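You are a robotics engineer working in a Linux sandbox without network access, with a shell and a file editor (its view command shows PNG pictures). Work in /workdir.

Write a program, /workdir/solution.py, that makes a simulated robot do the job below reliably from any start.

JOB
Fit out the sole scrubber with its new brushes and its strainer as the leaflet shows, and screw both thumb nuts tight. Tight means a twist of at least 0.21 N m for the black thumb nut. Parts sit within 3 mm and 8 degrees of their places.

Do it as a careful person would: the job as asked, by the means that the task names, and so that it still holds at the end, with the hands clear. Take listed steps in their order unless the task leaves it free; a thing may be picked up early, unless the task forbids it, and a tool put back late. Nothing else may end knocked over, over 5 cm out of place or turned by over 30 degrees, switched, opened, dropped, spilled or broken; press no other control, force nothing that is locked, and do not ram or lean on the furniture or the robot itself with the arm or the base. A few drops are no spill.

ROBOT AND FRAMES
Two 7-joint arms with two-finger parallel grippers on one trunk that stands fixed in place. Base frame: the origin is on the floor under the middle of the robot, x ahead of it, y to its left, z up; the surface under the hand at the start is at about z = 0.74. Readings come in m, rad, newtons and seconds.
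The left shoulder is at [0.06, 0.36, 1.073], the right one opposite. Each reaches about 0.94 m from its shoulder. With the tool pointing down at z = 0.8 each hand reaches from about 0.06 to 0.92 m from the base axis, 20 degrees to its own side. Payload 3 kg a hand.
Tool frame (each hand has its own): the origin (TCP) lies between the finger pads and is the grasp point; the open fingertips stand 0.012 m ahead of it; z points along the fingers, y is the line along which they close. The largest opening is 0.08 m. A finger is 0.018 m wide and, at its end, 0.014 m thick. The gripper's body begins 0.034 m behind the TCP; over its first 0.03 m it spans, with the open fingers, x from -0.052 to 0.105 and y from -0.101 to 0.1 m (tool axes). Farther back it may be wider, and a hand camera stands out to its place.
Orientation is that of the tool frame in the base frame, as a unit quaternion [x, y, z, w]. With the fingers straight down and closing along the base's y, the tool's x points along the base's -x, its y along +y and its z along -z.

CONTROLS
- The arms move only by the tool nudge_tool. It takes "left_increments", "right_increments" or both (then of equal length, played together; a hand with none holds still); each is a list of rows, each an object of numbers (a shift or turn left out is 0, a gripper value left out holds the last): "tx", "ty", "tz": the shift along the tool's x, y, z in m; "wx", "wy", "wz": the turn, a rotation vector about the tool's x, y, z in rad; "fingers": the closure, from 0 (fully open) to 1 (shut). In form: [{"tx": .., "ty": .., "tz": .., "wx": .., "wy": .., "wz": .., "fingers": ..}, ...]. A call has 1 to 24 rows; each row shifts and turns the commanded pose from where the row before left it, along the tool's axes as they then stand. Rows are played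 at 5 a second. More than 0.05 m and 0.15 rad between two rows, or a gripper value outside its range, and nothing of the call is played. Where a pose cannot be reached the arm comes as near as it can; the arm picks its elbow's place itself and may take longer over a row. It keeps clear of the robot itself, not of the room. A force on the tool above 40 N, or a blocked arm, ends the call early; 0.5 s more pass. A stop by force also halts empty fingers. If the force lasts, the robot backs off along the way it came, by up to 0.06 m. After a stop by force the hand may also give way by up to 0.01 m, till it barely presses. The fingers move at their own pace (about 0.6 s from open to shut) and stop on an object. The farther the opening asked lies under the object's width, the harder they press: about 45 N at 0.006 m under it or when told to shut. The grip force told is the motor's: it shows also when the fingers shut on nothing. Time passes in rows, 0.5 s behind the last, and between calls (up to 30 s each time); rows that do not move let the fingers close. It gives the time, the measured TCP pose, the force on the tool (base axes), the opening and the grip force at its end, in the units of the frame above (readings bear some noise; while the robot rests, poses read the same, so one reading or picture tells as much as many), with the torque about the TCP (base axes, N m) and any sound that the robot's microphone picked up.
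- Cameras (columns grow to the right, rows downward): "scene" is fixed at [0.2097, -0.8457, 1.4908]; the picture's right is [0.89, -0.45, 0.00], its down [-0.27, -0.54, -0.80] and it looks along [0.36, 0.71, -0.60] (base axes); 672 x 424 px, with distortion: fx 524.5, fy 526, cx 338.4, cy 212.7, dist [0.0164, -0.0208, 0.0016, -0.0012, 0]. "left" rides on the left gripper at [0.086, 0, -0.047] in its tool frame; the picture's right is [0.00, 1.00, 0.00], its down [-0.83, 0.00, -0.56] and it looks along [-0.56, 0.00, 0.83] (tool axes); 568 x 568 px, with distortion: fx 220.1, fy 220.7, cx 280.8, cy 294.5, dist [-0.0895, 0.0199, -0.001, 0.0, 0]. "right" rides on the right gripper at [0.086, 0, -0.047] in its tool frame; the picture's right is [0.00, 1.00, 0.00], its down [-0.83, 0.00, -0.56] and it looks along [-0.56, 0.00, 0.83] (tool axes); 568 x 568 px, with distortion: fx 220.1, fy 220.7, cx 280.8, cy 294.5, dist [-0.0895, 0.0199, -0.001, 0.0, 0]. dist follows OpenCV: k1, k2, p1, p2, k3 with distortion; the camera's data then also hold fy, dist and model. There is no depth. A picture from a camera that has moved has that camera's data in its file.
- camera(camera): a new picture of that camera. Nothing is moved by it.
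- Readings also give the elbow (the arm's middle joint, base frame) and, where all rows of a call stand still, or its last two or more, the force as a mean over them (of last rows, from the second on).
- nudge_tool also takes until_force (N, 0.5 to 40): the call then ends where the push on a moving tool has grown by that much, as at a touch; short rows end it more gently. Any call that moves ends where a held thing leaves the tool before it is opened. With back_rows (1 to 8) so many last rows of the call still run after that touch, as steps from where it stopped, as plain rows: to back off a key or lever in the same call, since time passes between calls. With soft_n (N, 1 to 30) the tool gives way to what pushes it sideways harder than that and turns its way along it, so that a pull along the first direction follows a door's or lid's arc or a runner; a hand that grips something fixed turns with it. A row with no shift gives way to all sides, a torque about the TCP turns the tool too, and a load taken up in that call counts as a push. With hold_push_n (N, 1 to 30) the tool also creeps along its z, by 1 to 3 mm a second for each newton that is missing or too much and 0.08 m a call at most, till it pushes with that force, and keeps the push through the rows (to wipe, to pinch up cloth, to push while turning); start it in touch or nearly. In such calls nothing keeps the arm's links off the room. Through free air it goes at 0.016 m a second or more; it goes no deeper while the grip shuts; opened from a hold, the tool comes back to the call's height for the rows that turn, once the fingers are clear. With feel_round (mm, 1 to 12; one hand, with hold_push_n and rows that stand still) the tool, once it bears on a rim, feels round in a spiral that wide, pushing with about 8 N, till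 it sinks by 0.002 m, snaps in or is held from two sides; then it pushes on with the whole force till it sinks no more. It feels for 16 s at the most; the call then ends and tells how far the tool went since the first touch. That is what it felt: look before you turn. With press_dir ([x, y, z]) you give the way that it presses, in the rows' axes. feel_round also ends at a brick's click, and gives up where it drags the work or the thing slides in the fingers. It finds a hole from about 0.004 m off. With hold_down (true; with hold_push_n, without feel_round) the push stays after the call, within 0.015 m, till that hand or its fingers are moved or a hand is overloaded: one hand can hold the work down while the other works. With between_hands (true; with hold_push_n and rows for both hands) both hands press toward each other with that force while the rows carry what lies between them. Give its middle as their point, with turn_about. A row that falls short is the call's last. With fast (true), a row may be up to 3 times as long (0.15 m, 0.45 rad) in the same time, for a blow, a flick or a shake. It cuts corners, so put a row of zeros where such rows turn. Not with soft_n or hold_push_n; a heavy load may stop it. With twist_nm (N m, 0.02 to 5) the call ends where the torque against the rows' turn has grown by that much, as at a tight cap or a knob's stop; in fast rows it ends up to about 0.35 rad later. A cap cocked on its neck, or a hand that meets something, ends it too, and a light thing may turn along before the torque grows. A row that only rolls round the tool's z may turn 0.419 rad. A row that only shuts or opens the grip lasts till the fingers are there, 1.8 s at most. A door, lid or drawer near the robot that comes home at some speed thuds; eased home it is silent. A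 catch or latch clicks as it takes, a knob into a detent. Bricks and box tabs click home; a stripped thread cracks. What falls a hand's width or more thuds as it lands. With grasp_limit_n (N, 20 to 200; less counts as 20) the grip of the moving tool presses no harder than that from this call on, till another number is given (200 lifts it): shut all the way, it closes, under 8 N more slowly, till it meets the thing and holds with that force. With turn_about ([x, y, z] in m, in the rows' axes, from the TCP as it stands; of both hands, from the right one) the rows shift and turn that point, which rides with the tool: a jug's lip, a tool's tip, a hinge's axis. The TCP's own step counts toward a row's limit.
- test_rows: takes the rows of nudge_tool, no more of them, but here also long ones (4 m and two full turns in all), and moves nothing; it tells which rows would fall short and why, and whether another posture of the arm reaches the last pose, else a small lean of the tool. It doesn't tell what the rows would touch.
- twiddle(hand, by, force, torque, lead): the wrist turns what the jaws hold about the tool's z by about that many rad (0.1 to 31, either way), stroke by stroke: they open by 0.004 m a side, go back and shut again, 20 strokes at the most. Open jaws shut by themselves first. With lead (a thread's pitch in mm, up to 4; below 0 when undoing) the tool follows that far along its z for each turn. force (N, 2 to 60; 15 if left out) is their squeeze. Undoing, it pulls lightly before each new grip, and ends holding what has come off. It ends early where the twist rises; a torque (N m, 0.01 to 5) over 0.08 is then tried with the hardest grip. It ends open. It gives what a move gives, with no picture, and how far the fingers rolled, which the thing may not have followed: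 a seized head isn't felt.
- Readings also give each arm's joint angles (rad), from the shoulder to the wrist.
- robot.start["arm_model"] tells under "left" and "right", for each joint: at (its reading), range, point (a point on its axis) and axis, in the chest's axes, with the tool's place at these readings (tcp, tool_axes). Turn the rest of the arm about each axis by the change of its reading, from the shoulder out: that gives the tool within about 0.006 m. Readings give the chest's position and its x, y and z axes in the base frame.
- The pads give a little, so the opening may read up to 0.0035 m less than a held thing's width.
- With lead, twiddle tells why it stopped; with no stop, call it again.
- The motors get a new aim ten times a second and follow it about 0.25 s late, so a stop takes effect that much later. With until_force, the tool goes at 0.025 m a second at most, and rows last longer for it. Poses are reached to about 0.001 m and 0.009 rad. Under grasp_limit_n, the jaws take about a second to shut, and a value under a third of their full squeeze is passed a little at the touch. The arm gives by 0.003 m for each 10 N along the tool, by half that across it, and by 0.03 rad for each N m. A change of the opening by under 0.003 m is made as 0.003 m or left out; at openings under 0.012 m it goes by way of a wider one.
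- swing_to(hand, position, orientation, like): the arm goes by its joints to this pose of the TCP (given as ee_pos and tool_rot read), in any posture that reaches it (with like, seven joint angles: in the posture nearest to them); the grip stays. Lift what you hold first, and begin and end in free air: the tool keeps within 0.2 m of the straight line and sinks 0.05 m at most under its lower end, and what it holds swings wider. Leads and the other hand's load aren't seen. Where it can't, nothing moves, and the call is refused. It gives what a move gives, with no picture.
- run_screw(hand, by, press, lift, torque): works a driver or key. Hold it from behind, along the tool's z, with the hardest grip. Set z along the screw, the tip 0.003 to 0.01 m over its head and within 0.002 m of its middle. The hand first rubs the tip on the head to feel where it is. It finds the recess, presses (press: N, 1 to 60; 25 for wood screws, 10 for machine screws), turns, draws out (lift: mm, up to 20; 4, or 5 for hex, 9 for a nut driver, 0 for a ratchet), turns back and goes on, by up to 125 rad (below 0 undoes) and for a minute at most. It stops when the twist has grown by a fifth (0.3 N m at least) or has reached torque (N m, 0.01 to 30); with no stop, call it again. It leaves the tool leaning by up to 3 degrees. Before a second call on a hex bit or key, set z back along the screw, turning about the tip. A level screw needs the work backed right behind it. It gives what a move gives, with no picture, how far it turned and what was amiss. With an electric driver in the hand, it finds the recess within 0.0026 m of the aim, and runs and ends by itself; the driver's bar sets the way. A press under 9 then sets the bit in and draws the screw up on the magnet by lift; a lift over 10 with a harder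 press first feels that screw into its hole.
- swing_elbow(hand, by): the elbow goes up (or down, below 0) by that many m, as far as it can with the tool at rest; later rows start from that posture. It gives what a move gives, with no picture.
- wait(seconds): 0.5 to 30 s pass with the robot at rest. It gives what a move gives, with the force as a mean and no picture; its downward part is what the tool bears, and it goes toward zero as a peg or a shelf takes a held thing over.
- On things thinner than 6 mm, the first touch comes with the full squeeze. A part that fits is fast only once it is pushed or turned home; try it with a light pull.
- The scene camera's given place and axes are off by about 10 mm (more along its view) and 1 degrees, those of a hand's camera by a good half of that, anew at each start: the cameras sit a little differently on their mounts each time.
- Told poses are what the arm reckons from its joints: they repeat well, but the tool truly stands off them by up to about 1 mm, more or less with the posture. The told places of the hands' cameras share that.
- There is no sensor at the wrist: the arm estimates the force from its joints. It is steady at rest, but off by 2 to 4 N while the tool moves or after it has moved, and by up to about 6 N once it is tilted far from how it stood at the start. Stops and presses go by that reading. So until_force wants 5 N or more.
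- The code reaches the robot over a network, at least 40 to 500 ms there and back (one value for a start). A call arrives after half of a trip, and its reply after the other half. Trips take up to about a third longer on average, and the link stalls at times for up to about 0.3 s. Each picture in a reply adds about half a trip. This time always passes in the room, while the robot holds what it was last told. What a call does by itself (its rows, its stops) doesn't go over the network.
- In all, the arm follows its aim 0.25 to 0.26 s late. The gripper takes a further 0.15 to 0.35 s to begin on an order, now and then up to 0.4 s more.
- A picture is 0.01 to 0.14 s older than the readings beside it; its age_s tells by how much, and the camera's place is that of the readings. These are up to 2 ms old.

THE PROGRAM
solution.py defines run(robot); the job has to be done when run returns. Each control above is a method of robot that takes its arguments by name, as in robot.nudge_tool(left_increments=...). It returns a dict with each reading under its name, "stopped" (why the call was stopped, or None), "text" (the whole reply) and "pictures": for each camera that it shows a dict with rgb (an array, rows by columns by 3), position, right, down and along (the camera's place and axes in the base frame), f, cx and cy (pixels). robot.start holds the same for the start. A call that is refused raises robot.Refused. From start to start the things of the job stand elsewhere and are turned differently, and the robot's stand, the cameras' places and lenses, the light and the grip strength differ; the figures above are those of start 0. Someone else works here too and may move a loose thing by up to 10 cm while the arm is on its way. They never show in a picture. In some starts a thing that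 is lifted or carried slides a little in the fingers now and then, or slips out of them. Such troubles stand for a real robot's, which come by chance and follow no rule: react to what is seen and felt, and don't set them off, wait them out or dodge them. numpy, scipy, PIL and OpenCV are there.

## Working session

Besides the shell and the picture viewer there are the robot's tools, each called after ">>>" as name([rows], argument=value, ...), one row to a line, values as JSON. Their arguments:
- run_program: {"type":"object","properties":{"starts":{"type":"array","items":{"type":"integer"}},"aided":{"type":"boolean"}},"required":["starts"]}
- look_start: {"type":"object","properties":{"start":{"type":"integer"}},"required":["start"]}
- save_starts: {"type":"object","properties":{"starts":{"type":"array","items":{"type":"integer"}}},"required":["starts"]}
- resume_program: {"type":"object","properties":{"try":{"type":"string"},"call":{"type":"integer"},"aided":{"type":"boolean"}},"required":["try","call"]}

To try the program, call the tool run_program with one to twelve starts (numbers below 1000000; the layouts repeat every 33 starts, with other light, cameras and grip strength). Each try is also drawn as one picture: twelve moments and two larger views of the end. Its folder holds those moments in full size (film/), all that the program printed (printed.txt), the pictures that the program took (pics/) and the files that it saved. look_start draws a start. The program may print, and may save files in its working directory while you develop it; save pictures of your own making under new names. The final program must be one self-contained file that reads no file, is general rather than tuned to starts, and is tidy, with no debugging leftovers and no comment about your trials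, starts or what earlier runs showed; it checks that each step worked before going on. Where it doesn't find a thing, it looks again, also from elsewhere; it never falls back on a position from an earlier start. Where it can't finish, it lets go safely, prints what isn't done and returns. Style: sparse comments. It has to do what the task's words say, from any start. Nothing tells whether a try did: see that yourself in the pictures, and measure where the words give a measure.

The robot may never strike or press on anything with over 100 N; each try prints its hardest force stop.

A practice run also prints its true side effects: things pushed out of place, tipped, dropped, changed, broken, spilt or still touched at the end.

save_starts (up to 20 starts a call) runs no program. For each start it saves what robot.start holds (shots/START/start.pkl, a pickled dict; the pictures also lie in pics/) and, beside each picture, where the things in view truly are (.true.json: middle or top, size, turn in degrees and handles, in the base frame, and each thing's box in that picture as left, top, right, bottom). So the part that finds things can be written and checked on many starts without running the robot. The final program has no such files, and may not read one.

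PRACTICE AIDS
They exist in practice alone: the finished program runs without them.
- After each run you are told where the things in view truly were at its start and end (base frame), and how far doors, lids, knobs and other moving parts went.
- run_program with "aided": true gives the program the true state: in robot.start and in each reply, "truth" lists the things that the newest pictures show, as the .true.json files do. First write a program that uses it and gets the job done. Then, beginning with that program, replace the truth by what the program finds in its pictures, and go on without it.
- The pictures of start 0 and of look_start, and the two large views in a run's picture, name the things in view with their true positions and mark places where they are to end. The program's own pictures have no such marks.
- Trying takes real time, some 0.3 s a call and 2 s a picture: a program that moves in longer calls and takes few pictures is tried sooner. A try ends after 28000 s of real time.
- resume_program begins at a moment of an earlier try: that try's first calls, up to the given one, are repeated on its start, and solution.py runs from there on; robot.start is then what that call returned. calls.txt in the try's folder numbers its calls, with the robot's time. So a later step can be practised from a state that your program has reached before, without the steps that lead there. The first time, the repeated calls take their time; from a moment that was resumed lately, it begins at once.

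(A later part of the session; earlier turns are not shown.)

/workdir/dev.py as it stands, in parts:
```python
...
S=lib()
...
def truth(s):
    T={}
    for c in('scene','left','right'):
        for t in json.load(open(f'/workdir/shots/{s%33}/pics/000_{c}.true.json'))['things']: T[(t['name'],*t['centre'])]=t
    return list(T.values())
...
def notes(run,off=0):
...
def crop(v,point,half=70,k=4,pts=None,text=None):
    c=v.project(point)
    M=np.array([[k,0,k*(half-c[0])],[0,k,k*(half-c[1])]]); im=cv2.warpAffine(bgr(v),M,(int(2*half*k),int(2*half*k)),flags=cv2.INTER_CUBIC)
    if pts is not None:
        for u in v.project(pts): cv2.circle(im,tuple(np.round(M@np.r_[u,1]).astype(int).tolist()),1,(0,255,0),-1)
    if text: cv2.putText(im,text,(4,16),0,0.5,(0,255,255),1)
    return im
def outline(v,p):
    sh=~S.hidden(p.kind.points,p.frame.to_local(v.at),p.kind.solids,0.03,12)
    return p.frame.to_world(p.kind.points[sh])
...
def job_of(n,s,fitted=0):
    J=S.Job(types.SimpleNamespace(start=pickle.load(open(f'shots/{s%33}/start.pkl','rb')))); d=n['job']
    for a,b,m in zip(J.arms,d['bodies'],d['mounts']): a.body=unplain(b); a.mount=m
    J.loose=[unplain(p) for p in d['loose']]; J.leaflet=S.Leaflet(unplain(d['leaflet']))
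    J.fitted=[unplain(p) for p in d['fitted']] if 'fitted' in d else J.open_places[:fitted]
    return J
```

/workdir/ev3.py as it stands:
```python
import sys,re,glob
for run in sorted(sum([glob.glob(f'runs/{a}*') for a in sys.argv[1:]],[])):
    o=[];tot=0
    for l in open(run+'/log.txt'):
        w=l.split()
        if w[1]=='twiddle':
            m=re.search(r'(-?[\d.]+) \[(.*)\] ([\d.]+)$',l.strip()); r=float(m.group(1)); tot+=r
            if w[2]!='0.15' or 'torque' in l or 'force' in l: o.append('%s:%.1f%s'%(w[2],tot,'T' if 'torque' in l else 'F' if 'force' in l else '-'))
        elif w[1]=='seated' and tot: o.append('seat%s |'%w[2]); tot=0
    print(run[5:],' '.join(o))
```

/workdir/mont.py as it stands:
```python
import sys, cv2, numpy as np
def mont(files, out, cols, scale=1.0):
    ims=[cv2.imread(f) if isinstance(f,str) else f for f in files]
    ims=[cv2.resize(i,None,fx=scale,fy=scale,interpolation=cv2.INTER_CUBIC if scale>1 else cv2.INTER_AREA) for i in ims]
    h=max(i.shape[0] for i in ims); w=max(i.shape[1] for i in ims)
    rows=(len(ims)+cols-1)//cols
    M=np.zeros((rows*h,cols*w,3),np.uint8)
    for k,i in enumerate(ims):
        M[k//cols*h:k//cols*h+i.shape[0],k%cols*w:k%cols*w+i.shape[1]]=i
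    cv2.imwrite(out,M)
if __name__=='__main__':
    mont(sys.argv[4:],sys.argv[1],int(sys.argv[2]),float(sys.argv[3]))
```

>>> run_program(starts=[154,155,156,157,158,159,160,161,162,163,164,165])

```text
start 154: the program ran to its end; ended at 1435 s after 603 calls; force stops 0; side effects: none; picture: runs/038_start154/film.png
truly, at the start (base frame, m): splash disc middle [0.554, 0.3, 0.747], turned 48.0 degrees; black brush ring middle [0.497, 0.18, 0.75], turned 115.0 degrees; orange spacer middle [0.656, 0.178, 0.747], turned -6.0 degrees; blue brush ring middle [0.787, 0.227, 0.75], turned -28.0 degrees; orange spacer middle [0.502, 0.107, 0.747], turned -60.0 degrees; white brush ring middle [0.457, -0.014, 0.75], turned -72.0 degrees; clamp flange middle [0.73, 0.131, 0.746], turned 37.0 degrees; red strip brush middle [0.555, 0.439, 0.757], turned 93.0 degrees; splash disc middle [0.789, -0.271, 0.747], turned -82.0 degrees; black brush ring middle [0.654, -0.482, 0.75], turned -143.0 degrees; orange spacer middle [0.756, -0.05, 0.747], turned 23.0 degrees; blue brush ring middle [0.358, -0.23, 0.75], turned -121.0 degrees; orange spacer middle [0.695, -0.273, 0.747], turned 27.0 degrees; white brush ring middle [0.871, -0.42, 0.75], turned 34.0 degrees; clamp flange middle [0.558, -0.517, 0.746], turned -149.0 degrees; red strip brush middle [0.803, -0.519, 0.757], turned 106.0 degrees
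truly, at the end (base frame, m): splash disc middle [0.635, 0.033, 0.797], turned 43.0 degrees; black brush ring middle [0.635, 0.032, 0.814], turned 125.0 degrees; blue brush ring middle [0.635, -0.132, 0.848], turned -38.0 degrees; white brush ring middle [0.635, 0.032, 0.882], turned -73.0 degrees; clamp flange middle [0.635, 0.033, 0.898], turned 17.0 degrees; red strip brush middle [0.636, -0.024, 0.796], turned 90.0 degrees; splash disc middle [0.636, -0.132, 0.797], turned -72.0 degrees; black brush ring middle [0.635, -0.132, 0.814], turned -133.0 degrees; orange spacer middle [0.635, -0.132, 0.865], turned -128.0 degrees; blue brush ring middle [0.635, 0.032, 0.848], turned -111.0 degrees; orange spacer middle [0.635, -0.132, 0.831], turned 67.0 degrees; white brush ring middle [0.635, -0.132, 0.882], turned 45.0 degrees; clamp flange middle [0.635, -0.132, 0.898], turned -138.0 degrees; red strip brush middle [0.634, -0.074, 0.796], turned 90.0 degrees; drain strainer middle [0.557, -0.051, 0.794], turned -31.0 degrees; black thumb nut middle [0.635, 0.032, 0.914], turned 52.0 degrees

start 155: the program ran to its end; ended at 1314 s after 632 calls; force stops 1, the hardest at 40 N; side effects: none; picture: runs/038_start155/film.png
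truly, at the start (base frame, m): splash disc middle [0.886, 0.427, 0.747], turned 167.0 degrees; black brush ring middle [0.625, 0.607, 0.75], turned 2.0 degrees; orange spacer middle [0.811, 0.474, 0.747], turned 9.0 degrees; blue brush ring middle [0.57, 0.382, 0.75], turned 167.0 degrees; orange spacer middle [0.689, 0.437, 0.747], turned -142.0 degrees; white brush ring middle [0.446, 0.573, 0.75], turned -160.0 degrees; clamp flange middle [0.75, 0.382, 0.746], turned 91.0 degrees; red strip brush middle [0.783, 0.284, 0.757], turned 45.0 degrees; splash disc middle [0.377, -0.002, 0.747], turned -103.0 degrees; black brush ring middle [0.73, -0.125, 0.75], turned -42.0 degrees; orange spacer middle [0.791, -0.23, 0.747], turned -76.0 degrees; blue brush ring middle [0.626, -0.104, 0.75], turned 112.0 degrees; orange spacer middle [0.454, -0.068, 0.747], turned 126.0 degrees; white brush ring middle [0.452, -0.266, 0.75], turned -153.0 degrees; clamp flange middle [0.633, -0.368, 0.746], turned -140.0 degrees; red strip brush middle [0.755, -0.002, 0.757], turned -142.0 degrees
truly, at the end (base frame, m): splash disc middle [0.635, 0.232, 0.797], turned 173.0 degrees; black brush ring middle [0.636, 0.232, 0.814], turned -8.0 degrees; blue brush ring middle [0.635, 0.232, 0.848], turned 127.0 degrees; white brush ring middle [0.635, 0.231, 0.882], turned -170.0 degrees; clamp flange middle [0.635, 0.231, 0.898], turned 92.0 degrees; red strip brush middle [0.636, 0.174, 0.796], turned 90.0 degrees; splash disc middle [0.635, 0.068, 0.797], turned -100.0 degrees; black brush ring middle [0.635, 0.068, 0.814], turned -33.0 degrees; blue brush ring middle [0.635, 0.068, 0.848], turned 111.0 degrees; white brush ring middle [0.635, 0.068, 0.882], turned -143.0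 degrees; clamp flange middle [0.634, 0.068, 0.898], turned -131.0 degrees; red strip brush middle [0.636, 0.124, 0.796], turned -90.0 degrees; drain strainer middle [0.556, 0.15, 0.794], turned 57.0 degrees; black thumb nut middle [0.635, 0.232, 0.914], turned 130.0 degrees; black thumb nut middle [0.635, 0.068, 0.914], turned -97.0 degrees; wheeled truck middle [0.63, -0.875, 0.782], turned 90.0 degrees

start 156: the program ran to its end; ended at 1487 s after 686 calls; force stops 0; side effects: none; picture: runs/038_start156/film.png
truly, at the start (base frame, m): splash disc middle [0.578, 0.538, 0.747], turned 144.0 degrees; black brush ring middle [0.467, 0.32, 0.75], turned 128.0 degrees; orange spacer middle [0.709, 0.369, 0.747], turned -131.0 degrees; blue brush ring middle [0.738, 0.292, 0.75], turned 174.0 degrees; orange spacer middle [0.797, 0.516, 0.747], turned 28.0 degrees; white brush ring middle [0.755, 0.607, 0.75], turned 76.0 degrees; clamp flange middle [0.531, 0.446, 0.746], turned -139.0 degrees; red strip brush middle [0.704, 0.443, 0.757], turned 77.0 degrees; splash disc middle [0.763, 0.203, 0.747], turned 99.0 degrees; black brush ring middle [0.656, -0.035, 0.75], turned 15.0 degrees; orange spacer middle [0.536, -0.279, 0.747], turned -178.0 degrees; blue brush ring middle [0.567, -0.05, 0.75], turned -94.0 degrees; orange spacer middle [0.748, 0.073, 0.747], turned 125.0 degrees; white brush ring middle [0.487, -0.179, 0.75], turned -168.0 degrees; clamp flange middle [0.756, -0.092, 0.746], turned 55.0 degrees; red strip brush middle [0.815, 0.073, 0.757], turned -170.0 degrees
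truly, at the end (base frame, m): splash disc middle [0.635, 0.232, 0.797], turned 148.0 degrees; black brush ring middle [0.635, 0.232, 0.814], turned 129.0 degrees; blue brush ring middle [0.635, 0.232, 0.848], turned -154.0 degrees; white brush ring middle [0.635, 0.232, 0.882], turned 76.0 degrees; clamp flange middle [0.635, 0.232, 0.898], turned -140.0 degrees; red strip brush middle [0.635, 0.175, 0.796], turned 90.0 degrees; splash disc middle [0.635, 0.068, 0.797], turned 110.0 degrees; black brush ring middle [0.635, 0.068, 0.814], turned -45.0 degrees; blue brush ring middle [0.635, 0.068, 0.848], turned -134.0 degrees; orange spacer middle [0.635, 0.068, 0.865], turned -81.0 degrees; white brush ring middle [0.635, 0.068, 0.882], turned -168.0 degrees; clamp flange middle [0.635, 0.068, 0.898], turned 55.0 degrees; red strip brush middle [0.636, 0.125, 0.796], turned -90.0 degrees; drain strainer middle [0.558, 0.15, 0.794], turned -66.0 degrees; black thumb nut middle [0.635, 0.232, 0.914], turned -166.0 degrees; black thumb nut middle [0.635, 0.068, 0.914], turned 23.0 degrees

start 157: the program ran to its end; ended at 373 s after 250 calls; force stops 1, the hardest at 40 N; side effects: none; picture: runs/038_start157/film.png
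truly, at the start (base frame, m): splash disc middle [0.466, -0.045, 0.747], turned -144.0 degrees; black brush ring middle [0.649, 0.305, 0.75], turned -88.0 degrees; orange spacer middle [0.705, 0.435, 0.747], turned 104.0 degrees; blue brush ring middle [0.751, 0.19, 0.75], turned -72.0 degrees; orange spacer middle [0.373, 0.324, 0.747], turned 19.0 degrees; white brush ring middle [0.551, 0.199, 0.75], turned -91.0 degrees; clamp flange middle [0.561, 0.397, 0.746], turned 134.0 degrees; red strip brush middle [0.357, 0.105, 0.757], turned -31.0 degrees; splash disc middle [0.766, 0.054, 0.747], turned -65.0 degrees; black brush ring middle [0.459, -0.158, 0.75], turned 24.0 degrees; orange spacer middle [0.701, -0.465, 0.747], turned -4.0 degrees; blue brush ring middle [0.528, -0.349, 0.75], turned -64.0 degrees; orange spacer middle [0.727, -0.032, 0.747], turned 57.0 degrees; white brush ring middle [0.628, -0.49, 0.75], turned -108.0 degrees; clamp flange middle [0.372, -0.448, 0.746], turned 119.0 degrees; red strip brush middle [0.73, -0.244, 0.757], turned -5.0 degrees
truly, at the end (base frame, m): splash disc middle [0.635, -0.132, 0.797], turned -144.0 degrees; black brush ring middle [0.635, 0.032, 0.814], turned -98.0 degrees; orange spacer middle [0.705, 0.435, 0.747], turned 104.0 degrees; blue brush ring middle [0.751, 0.19, 0.75], turned -72.0 degrees; white brush ring middle [0.551, 0.199, 0.75], turned -91.0 degrees; clamp flange middle [0.561, 0.397, 0.746], turned 134.0 degrees; red strip brush middle [0.636, -0.025, 0.796], turned -90.0 degrees; splash disc middle [0.635, 0.032, 0.797], turned -82.0 degrees; black brush ring middle [0.46, -0.159, 0.75], turned 25.0 degrees; orange spacer middle [0.701, -0.465, 0.747], turned -4.0 degrees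; blue brush ring middle [0.528, -0.349, 0.75], turned -64.0 degrees; orange spacer middle [0.727, -0.032, 0.747], turned 57.0 degrees; white brush ring middle [0.628, -0.49, 0.75], turned -108.0 degrees; clamp flange middle [0.372, -0.448, 0.746], turned 119.0 degrees; red strip brush middle [0.634, -0.075, 0.796], turned -90.0 degrees; drain strainer middle [0.557, -0.05, 0.794], turned 141.0 degrees
e(x, np.ndarray) else str(x) for x in a))
                                               ~~~~~~~~^^^^^^^^^^^^^^^^^^^^^^^^^^^^^^^^^^^^^^^^^^^^^^^^^^^^^^^^^^^^^^^^^^^^^^^^^^^^^^^^^^^^^^^^^^^^^^^^^^^^^^^^^^^^^^^^^^^^^^^^^^^^^^^^
  File "solution.py", line 1414, in <genexpr>
    LOG.append('%d ' % DEBUG.get('calls', 0) + ' '.join(str(np.round(x, 3 if np.abs(x).max() < 4 and len(x) != 2 else 1).tolist()) if isinstance(x, np.ndarray) else str(x) for x in a))
                                                                                                     ~~~^^^
TypeError: len() of unsized object

start 158: the program ran to its end; ended at 1422 s after 631 calls; force stops 0; side effects: none; picture: runs/038_start158/film.png
truly, at the start (base frame, m): splash disc middle [0.758, 0.377, 0.747], turned -19.0 degrees; black brush ring middle [0.652, 0.294, 0.75], turned 32.0 degrees; orange spacer middle [0.75, 0.26, 0.747], turned 176.0 degrees; blue brush ring middle [0.773, -0.028, 0.75], turned 16.0 degrees; orange spacer middle [0.643, 0.155, 0.747], turned -82.0 degrees; white brush ring middle [0.506, 0.13, 0.75], turned 91.0 degrees; clamp flange middle [0.457, 0.416, 0.746], turned 78.0 degrees; red strip brush middle [0.781, 0.145, 0.757], turned 92.0 degrees; splash disc middle [0.374, -0.23, 0.747], turned -27.0 degrees; black brush ring middle [0.809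, -0.112, 0.75], turned 7.0 degrees; orange spacer middle [0.581, -0.245, 0.747], turned 76.0 degrees; blue brush ring middle [0.732, -0.444, 0.75], turned 92.0 degrees; orange spacer middle [0.796, -0.251, 0.747], turned -145.0 degrees; white brush ring middle [0.64, -0.451, 0.75], turned -119.0 degrees; clamp flange middle [0.695, -0.267, 0.746], turned 6.0 degrees; red strip brush middle [0.426, -0.085, 0.757], turned 178.0 degrees
truly, at the end (base frame, m): splash disc middle [0.635, 0.032, 0.797], turned -29.0 degrees; black brush ring middle [0.635, 0.032, 0.814], turned 21.0 degrees; blue brush ring middle [0.635, -0.131, 0.848], turned -125.0 degrees; white brush ring middle [0.635, 0.032, 0.882], turned 92.0 degrees; clamp flange middle [0.635, 0.032, 0.898], turned 61.0 degrees; red strip brush middle [0.635, -0.075, 0.796], turned 90.0 degrees; splash disc middle [0.635, -0.132, 0.797], turned -16.0 degrees; black brush ring middle [0.635, -0.132, 0.814], turned 48.0 degrees; orange spacer middle [0.635, -0.132, 0.865], turned 26.0 degrees; blue brush ring middle [0.636, 0.032, 0.848], turned 101.0 degrees; orange spacer middle [0.635, -0.132, 0.831], turned -136.0 degrees; white brush ring middle [0.635, -0.132, 0.882], turned -109.0 degrees; clamp flange middle [0.636, -0.132, 0.898], turned 46.0 degrees; red strip brush middle [0.636, -0.025, 0.796], turned -90.0 degrees; drain strainer middle [0.558, -0.05, 0.794], turned 161.0 degrees; black thumb nut middle [0.635, 0.032, 0.914], turned -92.0 degrees

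start 159: the program ran to its end; ended at 1675 s after 647 calls; force stops 0; side effects: none; picture: runs/038_start159/film.png
truly, at the start (base frame, m): splash disc middle [0.684, 0.422, 0.747], turned -176.0 degrees; black brush ring middle [0.589, 0.392, 0.75], turned -66.0 degrees; orange spacer middle [0.738, 0.12, 0.747], turned -57.0 degrees; blue brush ring middle [0.476, 0.365, 0.75], turned -109.0 degrees; orange spacer middle [0.757, 0.005, 0.747], turned -96.0 degrees; white brush ring middle [0.474, 0.111, 0.75], turned 85.0 degrees; clamp flange middle [0.469, 0.254, 0.746], turned -50.0 degrees; red strip brush middle [0.548, 0.492, 0.757], turned -51.0 degrees; splash disc middle [0.577, -0.212, 0.747], turned -136.0 degrees; black brush ring middle [0.898, -0.146, 0.75], turned -161.0 degrees; orange spacer middle [0.479, -0.124, 0.747], turned -173.0 degrees; blue brush ring middle [0.461, 0.012, 0.75], turned 168.0 degrees; orange spacer middle [0.718, -0.174, 0.747], turned -90.0 degrees; white brush ring middle [0.654, -0.468, 0.75], turned 36.0 degrees; clamp flange middle [0.575, -0.324, 0.746], turned -72.0 degrees; red strip brush middle [0.783, -0.297, 0.757], turned -162.0 degrees
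truly, at the end (base frame, m): splash disc middle [0.636, 0.132, 0.797], turned 173.0 degrees; black brush ring middle [0.635, 0.133, 0.814], turned -76.0 degrees; orange spacer middle [0.635, -0.032, 0.865], turned 101.0 degrees; blue brush ring middle [0.634, 0.133, 0.848], turned -119.0 degrees; white brush ring middle [0.635, 0.132, 0.882], turned 85.0 degrees; clamp flange middle [0.635, 0.132, 0.898], turned -60.0 degrees; red strip brush middle [0.636, 0.075, 0.796], turned -90.0 degrees; splash disc middle [0.635, -0.032, 0.797], turned -128.0 degrees; black brush ring middle [0.635, -0.031, 0.814], turned -160.0 degrees; blue brush ring middle [0.635, -0.032, 0.848], turned 169.0 degrees; white brush ring middle [0.635, -0.032, 0.882], turned 47.0 degrees; clamp flange middle [0.635, -0.032, 0.898], turned -62.0 degrees; red strip brush middle [0.636, 0.025, 0.796], turned -90.0 degrees; drain strainer middle [0.558, 0.05, 0.794], turned 178.0 degrees; black thumb nut middle [0.635, 0.132, 0.914], turned 125.0 degrees; black thumb nut middle [0.635, -0.032, 0.914], turned 124.0 degrees

start 160: the program ran to its end; ended at 1625 s after 648 calls; force stops 1, the hardest at 40 N; side effects: none; picture: runs/038_start160/film.png
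truly, at the start (base frame, m): splash disc middle [0.774, 0.103, 0.747], turned -92.0 degrees; black brush ring middle [0.42, 0.172, 0.75], turned 30.0 degrees; orange spacer middle [0.82, 0.171, 0.747], turned -172.0 degrees; blue brush ring middle [0.411, 0.339, 0.75], turned -140.0 degrees; orange spacer middle [0.913, 0.349, 0.747], turned 58.0 degrees; white brush ring middle [0.748, 0.283, 0.75], turned 77.0 degrees; clamp flange middle [0.711, 0.494, 0.746], turned 99.0 degrees; red strip brush middle [0.624, 0.28, 0.757], turned -155.0 degrees; splash disc middle [0.756, -0.059, 0.747], turned -70.0 degrees; black brush ring middle [0.419, -0.331, 0.75], turned 151.0 degrees; orange spacer middle [0.471, -0.142, 0.747], turned -28.0 degrees; blue brush ring middle [0.845, -0.404, 0.75], turned 81.0 degrees; orange spacer middle [0.635, -0.175, 0.747], turned -69.0 degrees; white brush ring middle [0.698, -0.345, 0.75], turned -171.0 degrees; clamp flange middle [0.687, -0.239, 0.746], turned 108.0 degrees; red strip brush middle [0.806, -0.262, 0.757], turned -49.0 degrees
truly, at the end (base frame, m): splash disc middle [0.635, 0.132, 0.797], turned -83.0 degrees; black brush ring middle [0.635, 0.132, 0.814], turned 37.0 degrees; blue brush ring middle [0.635, 0.132, 0.848], turned -148.0 degrees; white brush ring middle [0.635, 0.132, 0.882], turned 65.0 degrees; clamp flange middle [0.635, 0.132, 0.898], turned 90.0 degrees; red strip brush middle [0.636, 0.075, 0.796], turned -90.0 degrees; splash disc middle [0.635, -0.032, 0.797], turned -8.0 degrees; black brush ring middle [0.635, -0.032, 0.814], turned 160.0 degrees; blue brush ring middle [0.635, -0.031, 0.848], turned 91.0 degrees; white brush ring middle [0.635, -0.032, 0.882], turned -160.0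 degrees; clamp flange middle [0.635, -0.032, 0.898], turned 118.0 degrees; red strip brush middle [0.634, 0.025, 0.796], turned -90.0 degrees; drain strainer middle [0.557, 0.049, 0.794], turned 133.0 degrees; black thumb nut middle [0.635, 0.132, 0.914], turned 23.0 degrees; black thumb nut middle [0.635, -0.032, 0.914], turned 117.0 degrees

start 161: the program ran to its end; ended at 1269 s after 551 calls; force stops 1, the hardest at 40 N; side effects: none; picture: runs/038_start161/film.png
truly, at the start (base frame, m): splash disc middle [0.371, 0.278, 0.747], turned -117.0 degrees; black brush ring middle [0.628, 0.347, 0.75], turned 177.0 degrees; orange spacer middle [0.781, 0.417, 0.747], turned 35.0 degrees; blue brush ring middle [0.635, 0.143, 0.75], turned -164.0 degrees; orange spacer middle [0.746, 0.181, 0.747], turned -60.0 degrees; white brush ring middle [0.656, 0.252, 0.75], turned -78.0 degrees; clamp flange middle [0.508, 0.201, 0.746], turned -151.0 degrees; red strip brush middle [0.405, 0.037, 0.757], turned 176.0 degrees; splash disc middle [0.517, -0.374, 0.747], turned 35.0 degrees; black brush ring middle [0.797, -0.421, 0.75], turned -107.0 degrees; orange spacer middle [0.626, -0.452, 0.747], turned -102.0 degrees; blue brush ring middle [0.423, -0.514, 0.75], turned -129.0 degrees; orange spacer middle [0.749, -0.278, 0.747], turned 102.0 degrees; white brush ring middle [0.745, -0.517, 0.75], turned 154.0 degrees; clamp flange middle [0.605, -0.264, 0.746], turned -166.0 degrees; red strip brush middle [0.68, -0.346, 0.757], turned 159.0 degrees
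truly, at the end (base frame, m): splash disc middle [0.635, 0.032, 0.797], turned -134.0 degrees; black brush ring middle [0.636, 0.032, 0.814], turned 168.0 degrees; blue brush ring middle [0.636, 0.032, 0.848], turned -110.0 degrees; white brush ring middle [0.635, 0.033, 0.882], turned -82.0 degrees; clamp flange middle [0.635, 0.033, 0.898], turned -160.0 degrees; red strip brush middle [0.636, -0.024, 0.796], turned 90.0 degrees; splash disc middle [0.635, -0.132, 0.797], turned 45.0 degrees; black brush ring middle [0.635, -0.132, 0.814], turned -96.0 degrees; orange spacer middle [0.635, -0.132, 0.865], turned -95.0 degrees; blue brush ring middle [0.635, -0.132, 0.848], turned -109.0 degrees; orange spacer middle [0.635, -0.132, 0.831], turned 114.0 degrees; white brush ring middle [0.635, -0.132, 0.882], turned 164.0 degrees; clamp flange middle [0.635, -0.131, 0.898], turned 154.0 degrees; red strip brush middle [0.636, -0.075, 0.796], turned 90.0 degrees; drain strainer middle [0.558, -0.05, 0.794], turned 85.0 degrees; black thumb nut middle [0.635, -0.132, 0.914], turned -57.0 degrees

start 162: the program ran to its end; ended at 2022 s after 974 calls; force stops 0; side effects: none; picture: runs/038_start162/film.png
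truly, at the start (base frame, m): splash disc middle [0.488, 0.217, 0.747], turned -171.0 degrees; black brush ring middle [0.717, 0.486, 0.75], turned 64.0 degrees; orange spacer middle [0.918, 0.378, 0.747], turned -171.0 degrees; blue brush ring middle [0.389, 0.263, 0.75], turned -177.0 degrees; orange spacer middle [0.346, 0.387, 0.747], turned 122.0 degrees; white brush ring middle [0.685, 0.374, 0.75], turned -172.0 degrees; clamp flange middle [0.567, 0.385, 0.746], turned 18.0 degrees; red strip brush middle [0.74, 0.191, 0.757], turned -167.0 degrees; splash disc middle [0.451, 0.072, 0.747], turned -162.0 degrees; black brush ring middle [0.792, -0.386, 0.75], turned 177.0 degrees; orange spacer middle [0.581, -0.374, 0.747], turned -88.0 degrees; blue brush ring middle [0.477, -0.317, 0.75], turned -111.0 degrees; orange spacer middle [0.406, -0.007, 0.747], turned 151.0 degrees; white brush ring middle [0.515, -0.196, 0.75], turned -110.0 degrees; clamp flange middle [0.84, -0.268, 0.746], turned -24.0 degrees; red strip brush middle [0.628, -0.166, 0.757], turned -133.0 degrees
truly, at the end (base frame, m): splash disc middle [0.635, 0.132, 0.797], turned 179.0 degrees; black brush ring middle [0.635, 0.132, 0.814], turned 55.0 degrees; orange spacer middle [0.635, -0.032, 0.864], turned 179.0 degrees; blue brush ring middle [0.635, -0.032, 0.848], turned 173.0 degrees; white brush ring middle [0.635, 0.132, 0.882], turned 178.0 degrees; clamp flange middle [0.635, 0.132, 0.898], turned 16.0 degrees; red strip brush middle [0.634, 0.075, 0.796], turned -90.0 degrees; splash disc middle [0.635, -0.032, 0.797], turned -162.0 degrees; black brush ring middle [0.635, -0.032, 0.814], turned -173.0 degrees; blue brush ring middle [0.635, 0.132, 0.848], turned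 -101.0 degrees; white brush ring middle [0.635, -0.033, 0.881], turned -97.0 degrees; clamp flange middle [0.634, -0.032, 0.897], turned -44.0 degrees; red strip brush middle [0.636, 0.025, 0.796], turned 90.0 degrees; drain strainer middle [0.558, 0.05, 0.794], turned -104.0 degrees; black thumb nut middle [0.635, 0.132, 0.914], turned -56.0 degrees; black thumb nut middle [0.716, 0.034, 0.75], turned -85.0 degrees
Stopped: a thumb nut could not be fitted: the hands cannot get at it. Not fitted: thumb nut

start 163: the program ran to its end; ended at 1474 s after 640 calls; force stops 0; side effects: none; picture: runs/038_start163/film.png
truly, at the start (base frame, m): splash disc middle [0.582, 0.432, 0.747], turned 172.0 degrees; black brush ring middle [0.786, 0.394, 0.75], turned 102.0 degrees; orange spacer middle [0.593, 0.282, 0.747], turned 129.0 degrees; blue brush ring middle [0.673, 0.395, 0.75], turned -102.0 degrees; orange spacer middle [0.776, 0.066, 0.747], turned 116.0 degrees; white brush ring middle [0.746, 0.241, 0.75], turned 1.0 degrees; clamp flange middle [0.374, 0.106, 0.746], turned 171.0 degrees; red strip brush middle [0.509, 0.332, 0.757], turned -113.0 degrees; splash disc middle [0.602, -0.419, 0.747], turned -101.0 degrees; black brush ring middle [0.344, -0.153, 0.75], turned -150.0 degrees; orange spacer middle [0.88, -0.206, 0.747], turned -137.0 degrees; blue brush ring middle [0.658, -0.186, 0.75], turned 25.0 degrees; orange spacer middle [0.834, -0.029, 0.747], turned 7.0 degrees; white brush ring middle [0.688, -0.397, 0.75], turned 16.0 degrees; clamp flange middle [0.461, -0.09, 0.746], turned 6.0 degrees; red strip brush middle [0.911, -0.306, 0.757], turned -130.0 degrees
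truly, at the end (base frame, m): splash disc middle [0.635, 0.133, 0.797], turned 163.0 degrees; black brush ring middle [0.635, -0.031, 0.814], turned 93.0 degrees; blue brush ring middle [0.635, 0.132, 0.848], turned -113.0 degrees; white brush ring middle [0.635, 0.132, 0.882], turned -9.0 degrees; clamp flange middle [0.635, 0.132, 0.898], turned 171.0 degrees; red strip brush middle [0.635, 0.075, 0.796], turned -91.0 degrees; splash disc middle [0.635, -0.032, 0.797], turned -91.0 degrees; black brush ring middle [0.635, 0.132, 0.814], turned -142.0 degrees; blue brush ring middle [0.636, -0.032, 0.848], turned 4.0 degrees; orange spacer middle [0.635, -0.032, 0.865], turned -25.0 degrees; white brush ring middle [0.635, -0.032, 0.882], turned 25.0 degrees; clamp flange middle [0.635, -0.032, 0.898], turned 9.0 degrees; red strip brush middle [0.634, 0.025, 0.796], turned -90.0 degrees; drain strainer middle [0.557, 0.05, 0.794], turned -27.0 degrees; black thumb nut middle [0.635, 0.132, 0.914], turned -160.0 degrees; black thumb nut middle [0.635, -0.032, 0.914], turned 16.0 degrees

start 164: the program ran to its end; ended at 1524 s after 661 calls; force stops 0; side effects: none; picture: runs/038_start164/film.png
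truly, at the start (base frame, m): splash disc middle [0.473, 0.2, 0.747], turned -28.0 degrees; black brush ring middle [0.72, 0.484, 0.75], turned 46.0 degrees; orange spacer middle [0.666, 0.314, 0.747], turned -161.0 degrees; blue brush ring middle [0.821, 0.392, 0.75], turned 39.0 degrees; orange spacer middle [0.737, 0.579, 0.747], turned 71.0 degrees; white brush ring middle [0.375, 0.26, 0.75], turned -76.0 degrees; clamp flange middle [0.576, 0.463, 0.746], turned 82.0 degrees; red strip brush middle [0.75, 0.222, 0.757], turned -10.0 degrees; splash disc middle [0.656, -0.261, 0.747], turned -50.0 degrees; black brush ring middle [0.632, -0.396, 0.75], turned -141.0 degrees; orange spacer middle [0.454, -0.08, 0.747], turned -147.0 degrees; blue brush ring middle [0.47, 0.094, 0.75], turned 119.0 degrees; orange spacer middle [0.538, -0.115, 0.747], turned -156.0 degrees; white brush ring middle [0.887, -0.191, 0.75], turned 172.0 degrees; clamp flange middle [0.369, -0.214, 0.746], turned 40.0 degrees; red strip brush middle [0.657, -0.139, 0.757], turned -135.0 degrees
truly, at the end (base frame, m): splash disc middle [0.635, 0.182, 0.797], turned -38.0 degrees; black brush ring middle [0.635, 0.183, 0.814], turned 46.0 degrees; orange spacer middle [0.635, 0.018, 0.865], turned 148.0 degrees; blue brush ring middle [0.635, 0.183, 0.848], turned 69.0 degrees; white brush ring middle [0.635, 0.018, 0.882], turned -86.0 degrees; clamp flange middle [0.634, 0.018, 0.898], turned 72.0 degrees; red strip brush middle [0.636, 0.125, 0.796], turned -90.0 degrees; splash disc middle [0.635, 0.018, 0.797], turned -42.0 degrees; black brush ring middle [0.635, 0.019, 0.814], turned -130.0 degrees; blue brush ring middle [0.635, 0.018, 0.848], turned 119.0 degrees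; white brush ring middle [0.635, 0.183, 0.882], turned 162.0 degrees; clamp flange middle [0.635, 0.182, 0.898], turned 60.0 degrees; red strip brush middle [0.636, 0.076, 0.796], turned -90.0 degrees; drain strainer middle [0.557, 0.101, 0.794], turned 45.0 degrees; black thumb nut middle [0.635, 0.182, 0.914], turned -139.0 degrees; black thumb nut middle [0.635, 0.018, 0.914], turned 115.0 degrees

start 165: the program ran to its end; ended at 1221 s after 551 calls; force stops 1, the hardest at 40 N; side effects: none; picture: runs/038_start165/film.png
truly, at the start (base frame, m): splash disc middle [0.475, 0.186, 0.747], turned -166.0 degrees; black brush ring middle [0.66, 0.307, 0.75], turned 39.0 degrees; orange spacer middle [0.575, 0.18, 0.747], turned 178.0 degrees; blue brush ring middle [0.654, 0.431, 0.75], turned -60.0 degrees; orange spacer middle [0.448, 0.437, 0.747], turned -149.0 degrees; white brush ring middle [0.536, 0.319, 0.75], turned -45.0 degrees; clamp flange middle [0.798, 0.481, 0.746], turned -14.0 degrees; red strip brush middle [0.8, 0.293, 0.757], turned 153.0 degrees; splash disc middle [0.652, -0.458, 0.747], turned 175.0 degrees; black brush ring middle [0.899, -0.299, 0.75], turned -53.0 degrees; orange spacer middle [0.517, -0.221, 0.747], turned -8.0 degrees; blue brush ring middle [0.897, -0.425, 0.75], turned 59.0 degrees; orange spacer middle [0.536, -0.366, 0.747], turned -37.0 degrees; white brush ring middle [0.746, -0.249, 0.75], turned 27.0 degrees; clamp flange middle [0.693, -0.332, 0.746], turned -138.0 degrees; red strip brush middle [0.794, -0.119, 0.757], turned 16.0 degrees
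truly, at the end (base frame, m): splash disc middle [0.685, 0.082, 0.797], turned -171.0 degrees; black brush ring middle [0.685, 0.083, 0.814], turned 30.0 degrees; blue brush ring middle [0.685, 0.082, 0.848], turned -70.0 degrees; white brush ring middle [0.685, 0.083, 0.882], turned -55.0 degrees; clamp flange middle [0.685, 0.083, 0.898], turned -24.0 degrees; red strip brush middle [0.686, 0.026, 0.796], turned 90.0 degrees; splash disc middle [0.685, -0.082, 0.797], turned -174.0 degrees; black brush ring middle [0.685, -0.082, 0.814], turned -54.0 degrees; orange spacer middle [0.685, -0.082, 0.865], turned 2.0 degrees; blue brush ring middle [0.685, -0.082, 0.848], turned 69.0 degrees; orange spacer middle [0.685, -0.082, 0.831], turned -27.0 degrees; white brush ring middle [0.686, -0.082, 0.882], turned 37.0 degrees; clamp flange middle [0.684, -0.082, 0.898], turned -129.0 degrees; red strip brush middle [0.686, -0.025, 0.796], turned 90.0 degrees; drain strainer middle [0.607, 0.001, 0.794], turned 85.0 degrees; black thumb nut middle [0.685, 0.082, 0.914], turned 114.0 degrees
```

```bash
cd /workdir && python ev3.py 038; tail -12 runs/038_start157/log.txt | cut -c1-250; head -c 1500 runs/038_start157/printed.txt; tail -5 runs/038_start157/calls.txt; grep -h "40 N" runs/038*/log.txt | cut -c1-220
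```

```text
038_start154 0.15:39.0T 0.3:39.0T 0.3:39.0T seat0.49 | 0.15:39.7T 0.3:40.0T 0.3:40.0T seat0.45 |
038_start155 0.15:39.5T 0.3:39.5T 0.3:39.6T seat0.49 | 0.15:39.5T 0.3:39.8T 0.3:39.8T seat0.44 |
038_start156 0.15:39.6T 0.3:39.6T 0.3:39.6T seat0.48 | 0.15:39.5T 0.3:39.5T 0.3:39.6T seat0.45 |
038_start157 
038_start158 0.15:40.1T 0.3:40.6- 0.3:40.6T 0.3:40.6T seat0.46 | 0.15:39.3T 0.3:39.3T 0.3:39.8- 0.3:39.8T seat0.46 |
038_start159 0.15:39.5T 0.3:39.8T 0.3:39.8T seat0.49 | 0.15:38.8T 0.3:39.3- 0.3:39.8- 0.3:39.8T 0.3:39.8T seat0.49 |
038_start160 0.15:39.9T 0.3:39.9T 0.3:39.9T seat0.45 | 0.15:38.8F 0.15:38.8T 0.3:38.8T 0.3:38.8T seat0.50 |
038_start161 0.15:39.7T 0.3:40.0T 0.3:40.0T seat0.51 | 0.15:39.3T 0.3:39.3T 0.3:39.3T seat0.52 |
038_start162 0.15:39.5T 0.3:39.8T 0.3:39.8T seat0.49 |
038_start163 0.15:39.5T 0.3:39.8T 0.3:39.8T seat0.53 | 0.15:38.8T 0.3:39.0T 0.3:39.0T seat0.48 |
038_start164 0.15:39.3T 0.3:39.4T 0.3:40.0- 0.3:40.0T seat0.49 | 0.15:39.5T 0.3:39.8T 0.3:40.4- 0.3:40.9- 0.3:41.0T seat0.50 |
038_start165 0.15:39.5T 0.3:39.5T 0.3:39.7T seat0.49 | 0.15:39.3F 0.15:39.6T 0.3:39.6T 0.3:39.6T seat0.54 |
202  in [0.0, 0.0] [-0.4, 0.7, 110.5] 106 [0.0, -1.1, -0.6]
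211  in [-1.2, 0.0] [-1.5, 1.0, 82.5] 106 [-0.7, -0.9, -0.1]
216  seated 0.55 0.41
216 black ring left 0.0 [0.649, 0.304, 0.754, 0.0, 0.0, 0.0] [0.635, 0.032, 0.889, -0.175, 0.0, 0.0] Place
219  look 0.47 [-0.2, -0.2] q [-0.2, 0.5, 0.3, 2.1, -0.2, 0.6, 0.2] w 12
224  gap 0.8 [-0.4, -0.3, -0.039] 21.9
228  body [-0.1, -0.2] 0.0 q [0.1, 0.5, 0.4, 1.7, -0.2, 1.0, 0.5] w 12
232  in [0.0, 0.0] [0.6, 0.4, 71.0] 92 [0.1, 0.0, 1.6]
239  seated 0.34 0.15
239 black ring right 0.0 [0.458, -0.158, 0.754, 0.175, 0.0, 0.0] [0.635, -0.132, 0.889, 0.175, 0.0, 0.0] Place
243  look 0.40 [1.4, 0.3] q [-0.1, 0.2, 0.5, 2.6, -0.2, 0.4, 0.4] w 13
246   STOP stopped in row 1 (right hand): the force on the tool passed its limit at 40 N (the readings are from after the stop); the commanded pose is now the measured one
e(x, np.ndarray) else str(x) for x in a))
                                               ~~~~~~~~^^^^^^^^^^^^^^^^^^^^^^^^^^^^^^^^^^^^^^^^^^^^^^^^^^^^^^^^^^^^^^^^^^^^^^^^^^^^^^^^^^^^^^^^^^^^^^^^^^^^^^^^^^^^^^^^^^^^^^^^^^^^^^^^
  File "solution.py", line 1414, in <genexpr>
    LOG.append('%d ' % DEBUG.get('calls', 0) + ' '.join(str(np.round(x, 3 if np.abs(x).max() < 4 and len(x) != 2 else 1).tolist()) if isinstance(x, np.ndarray) else str(x) for x in a))
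                                                                                                     ~~~^^^
TypeError: len() of unsized object

246 366.0 s nudge_tool
247 367.0 s wait
248 367.1 s camera
249 368.7 s nudge_tool
250 372.9 s nudge_tool
19   STOP stopped in row 7 (left hand): the force on the tool passed its limit at 40 N (the readings are from after the stop); the commanded pose is now the measured one
246   STOP stopped in row 1 (right hand): the force on the tool passed its limit at 40 N (the readings are from after the stop); the commanded pose is now the measured one
639  twiddle 0.15 the force on the tool passed its limit at 40 N (the readings are from after the stop); the commanded pose is now the measured one 5.428 [0.635, -0.033, 0.924] 0.03
305   STOP stopped in row 1 (right hand): the force on the tool passed its limit at 40 N (the readings are from after the stop); the commanded pose is now the measured one
542  twiddle 0.15 the force on the tool passed its limit at 40 N (the readings are from after the stop); the commanded pose is now the measured one 6.336 [0.685, -0.081, 0.924] 0.0315
```

```bash
cd /workdir && python ev.py 038_start162; grep -n -A75 "thumb nut" runs/038_start162/log.txt | cut -c1-190 | grep -v inspect | head -90
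```

```text
== runs/038_start162 Stopped: a thumb nut could not be fitted: the hands cannot get at it. Not fitted: thumb nut
101 red strip brush r1 (0.66,-0.19) y-43 t10>10 r0 thud MISHAP it slipped from the fingers; i i S18/18 
587 thumb nut l4 (0.72,0.04) y0 t15>15 r-8 STAGE look0.00 MISHAP it is no longer where it was; []89:.26 S1/1 MISHAP the hands cannot get at it; []0:.24 S1/1 
678 thumb nut r13 (0.71,0.03) y0 t10>10 r0 STAGE look0.00 MISHAP it is no longer where it was; []89:.24 S1/1 MISHAP the hands cannot get at it; []180:.25 S1/1 
772 thumb nut l141 (0.72,0.03) y-180 t-20>70 r8 STAGE SURPRISE 0.19 [-5.1, 3.4]; look0.19 MISHAP it is no longer where it was; i S1/1 
830 thumb nut l12 (0.72,0.04) y0 t15>15 r0 STAGE look0.00 MISHAP it is no longer where it was; []0:.24 S1/1 
879 thumb nut r20 (0.71,0.03) y0 t10>10 r0 STAGE look0.00 MISHAP it is no longer where it was; []89:.24 S1/1 MISHAP the hands cannot get at it; []89:.25 S1/1 MISHAP the hands cannot get at it;
119:558 thumb nut left 0.0 [0.54, 0.493, 0.757, 0.0, 0.0, 0.0] [0.634, 0.132, 0.924, -0.175, 0.0, 0.0] Place
120-562  look 0.54 [0.3, 0.7] q [0.3, 0.3, -0.6, 2.4, 0.3, 0.5, -0.5] w 20
121-567  gap 0.1 [0.4, -0.6, -0.373] 29.9
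122-571  body [-0.2, 0.4] 0.0 q [0.7, 0.3, -0.4, 1.9, 0.1, 0.9, 0.1] w 8
123-575  in [0.0, 0.0] [0.5, 0.0, 7.2] 10 [-0.1, 1.5, 3.0]
124-578  twiddle 0.15 None 19.373 [0.635, 0.133, 0.923] 0.0471
125-579  twiddle 0.15 None 16.057 [0.635, 0.132, 0.919] 0.0471
126-580  twiddle 0.15 the twist at the wrist rose to the torque asked for 4.084 [0.635, 0.133, 0.918] 0.0464
127-581  twiddle 0.3 the twist at the wrist rose to the torque asked for 0.314 [0.635, 0.133, 0.918] 0.0483
128-582  twiddle 0.3 the twist at the wrist rose to the torque asked for 0.017 [0.635, 0.133, 0.918] 0.0471
129-587  seated 0.49 0.17
130:587 thumb nut left 4.3 [0.72, 0.035, 0.76, 0.0, 0.262, -0.14] [0.707, -0.178, 0.76, -3.665, 0.262, 0.0] STAGE
131-590  look 0.00 [-2.0, -0.0] q [0.3, 1.0, 0.2, 1.1, 0.1, 1.3, 0.4] w 7
132-590  MISHAP it is no longer where it was
134:634 survey 1 of 1 ('thumb nut', 89)
135-634  MISHAP the hands cannot get at it
137-678 survey 1 of 1
138:678 thumb nut right 12.6 [0.714, 0.034, 0.758, 0.0, 0.175, 0.0] [0.71, -0.18, 0.758, -0.175, 0.175, 0.0] STAGE
139-683  look 0.00 [0.0, 0.0] q [0.3, 1.2, 0.6, 0.8, -0.4, 1.4, 0.7] w 15
140-683  MISHAP it is no longer where it was
141-723   unwind [-2.176, -1.082, 2.332, 1.232, 0.775, 1.229, -0.058]
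143:728 survey 1 of 1 ('thumb nut', 89)
144-728  MISHAP the hands cannot get at it
146:772 survey 1 of 1 ('thumb nut', 180)
147:772 thumb nut left 141.1 [0.72, 0.031, 0.761, -3.142, -0.349, 0.14] [0.699, -0.182, 0.776, -2.967, 1.222, 0.0] STAGE
148-776  SURPRISE 0.19 [-5.1, 3.4]
149-785  look 0.19 [3.1, 3.6] q [0.1, 1.2, 0.6, 0.9, -0.3, 1.5, -2.6] w 17
150-785  MISHAP it is no longer where it was
152-830 survey 1 of 1
153:830 thumb nut left 12.3 [0.719, 0.036, 0.759, 0.0, 0.262, 0.0] [0.707, -0.178, 0.759, -3.665, 0.262, 0.0] STAGE
154-833  look 0.00 [-0.9, -0.2] q [0.2, 1.1, 0.5, 1.0, -0.3, 1.4, 0.6] w 15
155-833  MISHAP it is no longer where it was
156-852   unwind [-1.874, -0.41, 1.244, 2.274, 0.452, 1.054, -0.897]
158-879 survey 1 of 1
159:879 thumb nut right 20.5 [0.714, 0.034, 0.758, 0.0, 0.175, 0.0] [0.71, -0.18, 0.758, -0.175, 0.175, 0.0] STAGE
160-884  look 0.00 [0.0, 0.0] q [0.5, 1.1, 0.1, 0.8, -0.0, 1.4, 0.5] w 4
161-884  MISHAP it is no longer where it was
162-921   unwind [-1.29, -0.726, 1.101, 2.615, 0.752, 1.054, -0.745]
164:929 survey 1 of 1 ('thumb nut', 89)
165-929  MISHAP the hands cannot get at it
167:973 survey 1 of 1 ('thumb nut', 89)
168-973  MISHAP the hands cannot get at it
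```

```bash
cd /workdir && cat > t41.py <<'E'
from dev import *
print([(t['name'],t['centre']) for t in truth(162) if 'nut' in t['name']])
ns=notes('038_start162')
for n in ns:
    if n['label']=='survey':
        J=job_of(n,162); print(n['call'],[(p.spot,p.upright) for p in J.loose if p.kind is S.NUT], J.arms[0].body.origin)
ims=[]
spot=np.array([0.716,0.034,0.75])
for n in ns:
    if n['label'] in('insp','pick') and n['call']>585 and len(ims)<10:
        p=n.part; ims.append(crop(n.v,spot,60,2.5,outline(n.v,p),'%s %d'%(n['label'],n['call'])))
mont(ims,'v/a.png',5)
E
python t41.py; grep -B4 -A8 "STOP.*40 N" runs/038_start161/log.txt runs/038_start155/log.txt -h | cut -c1-200
```

```text
[]
77 [(array([0.54 , 0.493, 0.74 ]), True), (array([0.716, 0.033, 0.74 ]), True)] [0.614 0.05  0.79 ]
163 [(array([0.54 , 0.493, 0.74 ]), True), (array([0.716, 0.035, 0.74 ]), True)] [0.614 0.05  0.79 ]
634 [(array([0.714, 0.042, 0.74 ]), False)] [0.614 0.05  0.79 ]
678 [(array([0.714, 0.034, 0.74 ]), True)] [0.614 0.05  0.79 ]
728 [(array([0.719, 0.043, 0.74 ]), False)] [0.614 0.05  0.79 ]
772 [(array([0.716, 0.031, 0.74 ]), False)] [0.614 0.05  0.79 ]
830 [(array([0.715, 0.036, 0.74 ]), True)] [0.614 0.05  0.79 ]
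879 [(array([0.714, 0.034, 0.74 ]), True)] [0.614 0.05  0.79 ]
929 [(array([0.714, 0.043, 0.74 ]), False)] [0.614 0.05  0.79 ]
973 [(array([0.714, 0.043, 0.74 ]), False)] [0.614 0.05  0.79 ]
291  in [0.0, 0.0] [-0.0, -0.5, 51.0] 72 [-1.3, -3.2, 0.9]
298  seated 0.52 0.31
298 blue ring right 0.0 [0.424, -0.514, 0.754, -0.175, 0.0, 0.0] [0.636, -0.132, 0.889, 0.175, 0.0, 0.0] Place
302  look 0.40 [-0.7, 0.7] q [-0.4, 0.0, -0.0, 2.7, 0.0, 0.4, -0.2] w 1
305   STOP stopped in row 1 (right hand): the force on the tool passed its limit at 40 N (the readings are from after the stop); the commanded pose is now the measured one
307  gap 0.3 [-0.5, 0.4, 0.671] 39.2
311  body [-0.4, -0.1] 0.0003 q [0.1, 0.3, 0.3, 1.9, -0.1, 0.9, 0.3] w 7
315  in [0.0, 0.0] [-0.0, -0.1, 37.8] 58 [2.6, 0.7, 1.2]
322  seated 0.30 0.16
322 blue ring left 0.5 [0.634, 0.143, 0.754, -1.222, 0.0, 0.0] [0.634, 0.033, 0.889, -0.175, 0.0, 0.0] Place
326  look 0.46 [-0.4, 0.3] q [0.3, 0.5, 0.1, 2.0, -0.1, 0.7, -0.8] w 3
331  gap 0.0 [1.5, -0.9, 2.471] 38.5
335  body [0.0, 0.3] 0.0004 q [0.5, 0.4, -0.0, 1.7, 0.0, 1.0, 0.3] w 1
--
19   STOP stopped in row 7 (left hand): the force on the tool passed its limit at 40 N (the readings are from after the stop); the commanded pose is now the measured one
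20 cal left [-2.1, 0.4, -13.0, 5.5, 10.8, 0.7] [0.617, 0.149, 0.79] 0.0019 True
40 cal right [-0.7, -3.2, -7.5, -13.7, 1.9, -8.3] [0.615, 0.149, 0.79] 0.0015 True
77 survey 19 of 19
77 strainer left 0.2 [0.778, 0.084, 0.766, -0.175, 0.0, 0.0] [0.559, 0.149, 0.803, -0.175, 0.0, 0.0] Place
80  look 0.42 [0.5, -0.2] q [0.1, 1.0, 0.5, 1.1, -0.5, 1.1, 0.4] w 17
85  gap -0.3 [-0.2, 0.2, 0.585] 36.2
89  body [-0.0, 0.1] -0.0004 q [-0.3, 0.1, 0.7, 2.2, -0.1, 0.9, 0.3] w 7
93  in [0.0, 0.0] [0.2, 0.2, 8.4] 5 [0.0, 0.5, 0.2]
```

View /workdir/v/a.png

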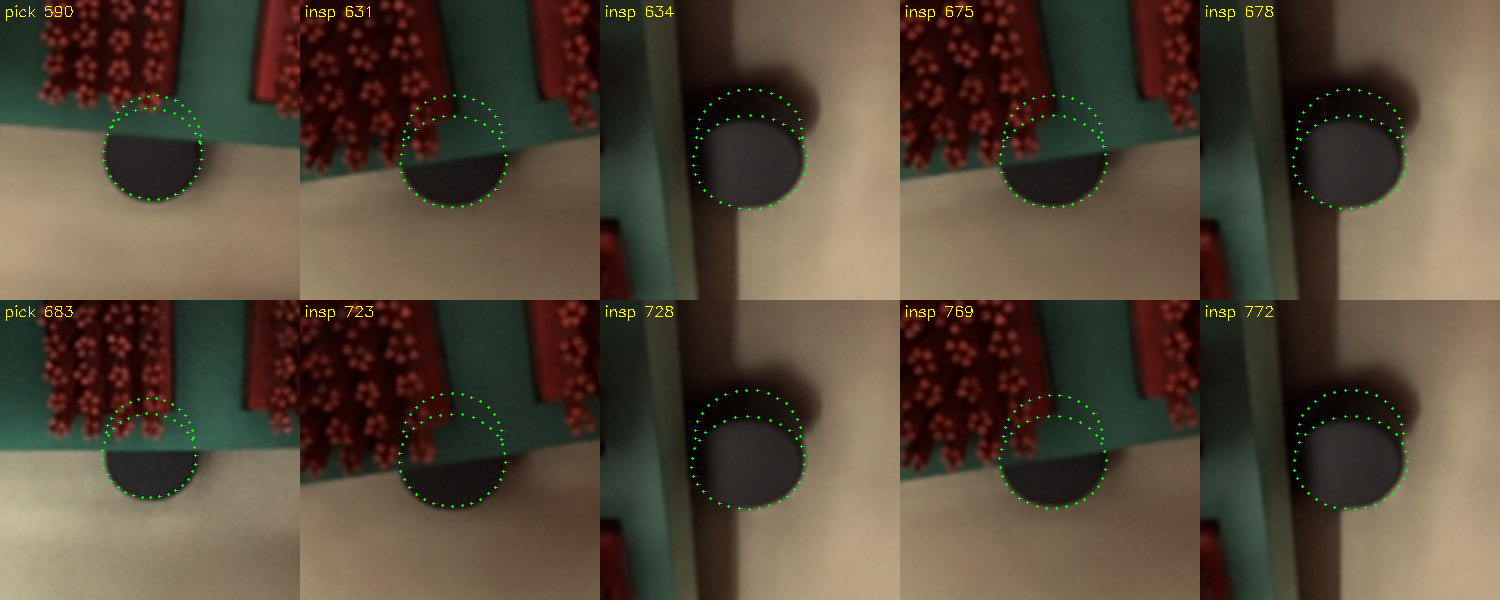

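```bash
cd /workdir && grep -c "at 40 N" runs/0{28,29,30,31,35,36,37,38}*/log.txt | grep -v ":0"; grep -n "thumb nut" runs/030_start129/log.txt | cut -c1-160; cat > solution.py <<'E'
def run(robot):
    def show(r):
        print(r['stopped'], r['right_ee_pos'], r['right_contact_force'], r['right_wrist_torque'], r['right_finger_gap'], r['right_grasp_force'])
    show(robot.start)
    r = robot.nudge_tool(right_increments=[{'fingers': 1.0}]); show(r); print(r['text'][:400])
    show(robot.wait(seconds=0.5))
    robot.camera(camera='right')
    r = robot.nudge_tool(right_increments=[{'fingers': 1.0}]); show(r)
E
```

```text
runs/028_start117/log.txt:2
runs/029_start104/log.txt:1
runs/029_start110/log.txt:1
runs/035_start149/log.txt:1
runs/038_start155/log.txt:1
runs/038_start157/log.txt:1
runs/038_start160/log.txt:1
runs/038_start161/log.txt:1
runs/038_start165/log.txt:1
126:638 thumb nut left 0.0 [0.541, 0.494, 0.757, 0.0, 0.0, 0.0] [0.635, 0.134, 0.924, -0.175, 0.0, 0.0] Place
138:679 thumb nut left 4.6 [0.72, 0.035, 0.76, 0.0, 0.262, -0.14] [0.707, -0.178, 0.76, -3.665, 0.262, 0.0] STAGE
142:696 thumb nut right 0.1 [0.71, -0.18, 0.757, -0.349, 0.0, 0.0] [0.636, -0.032, 0.925, 0.175, 0.0, 0.0] Place
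```

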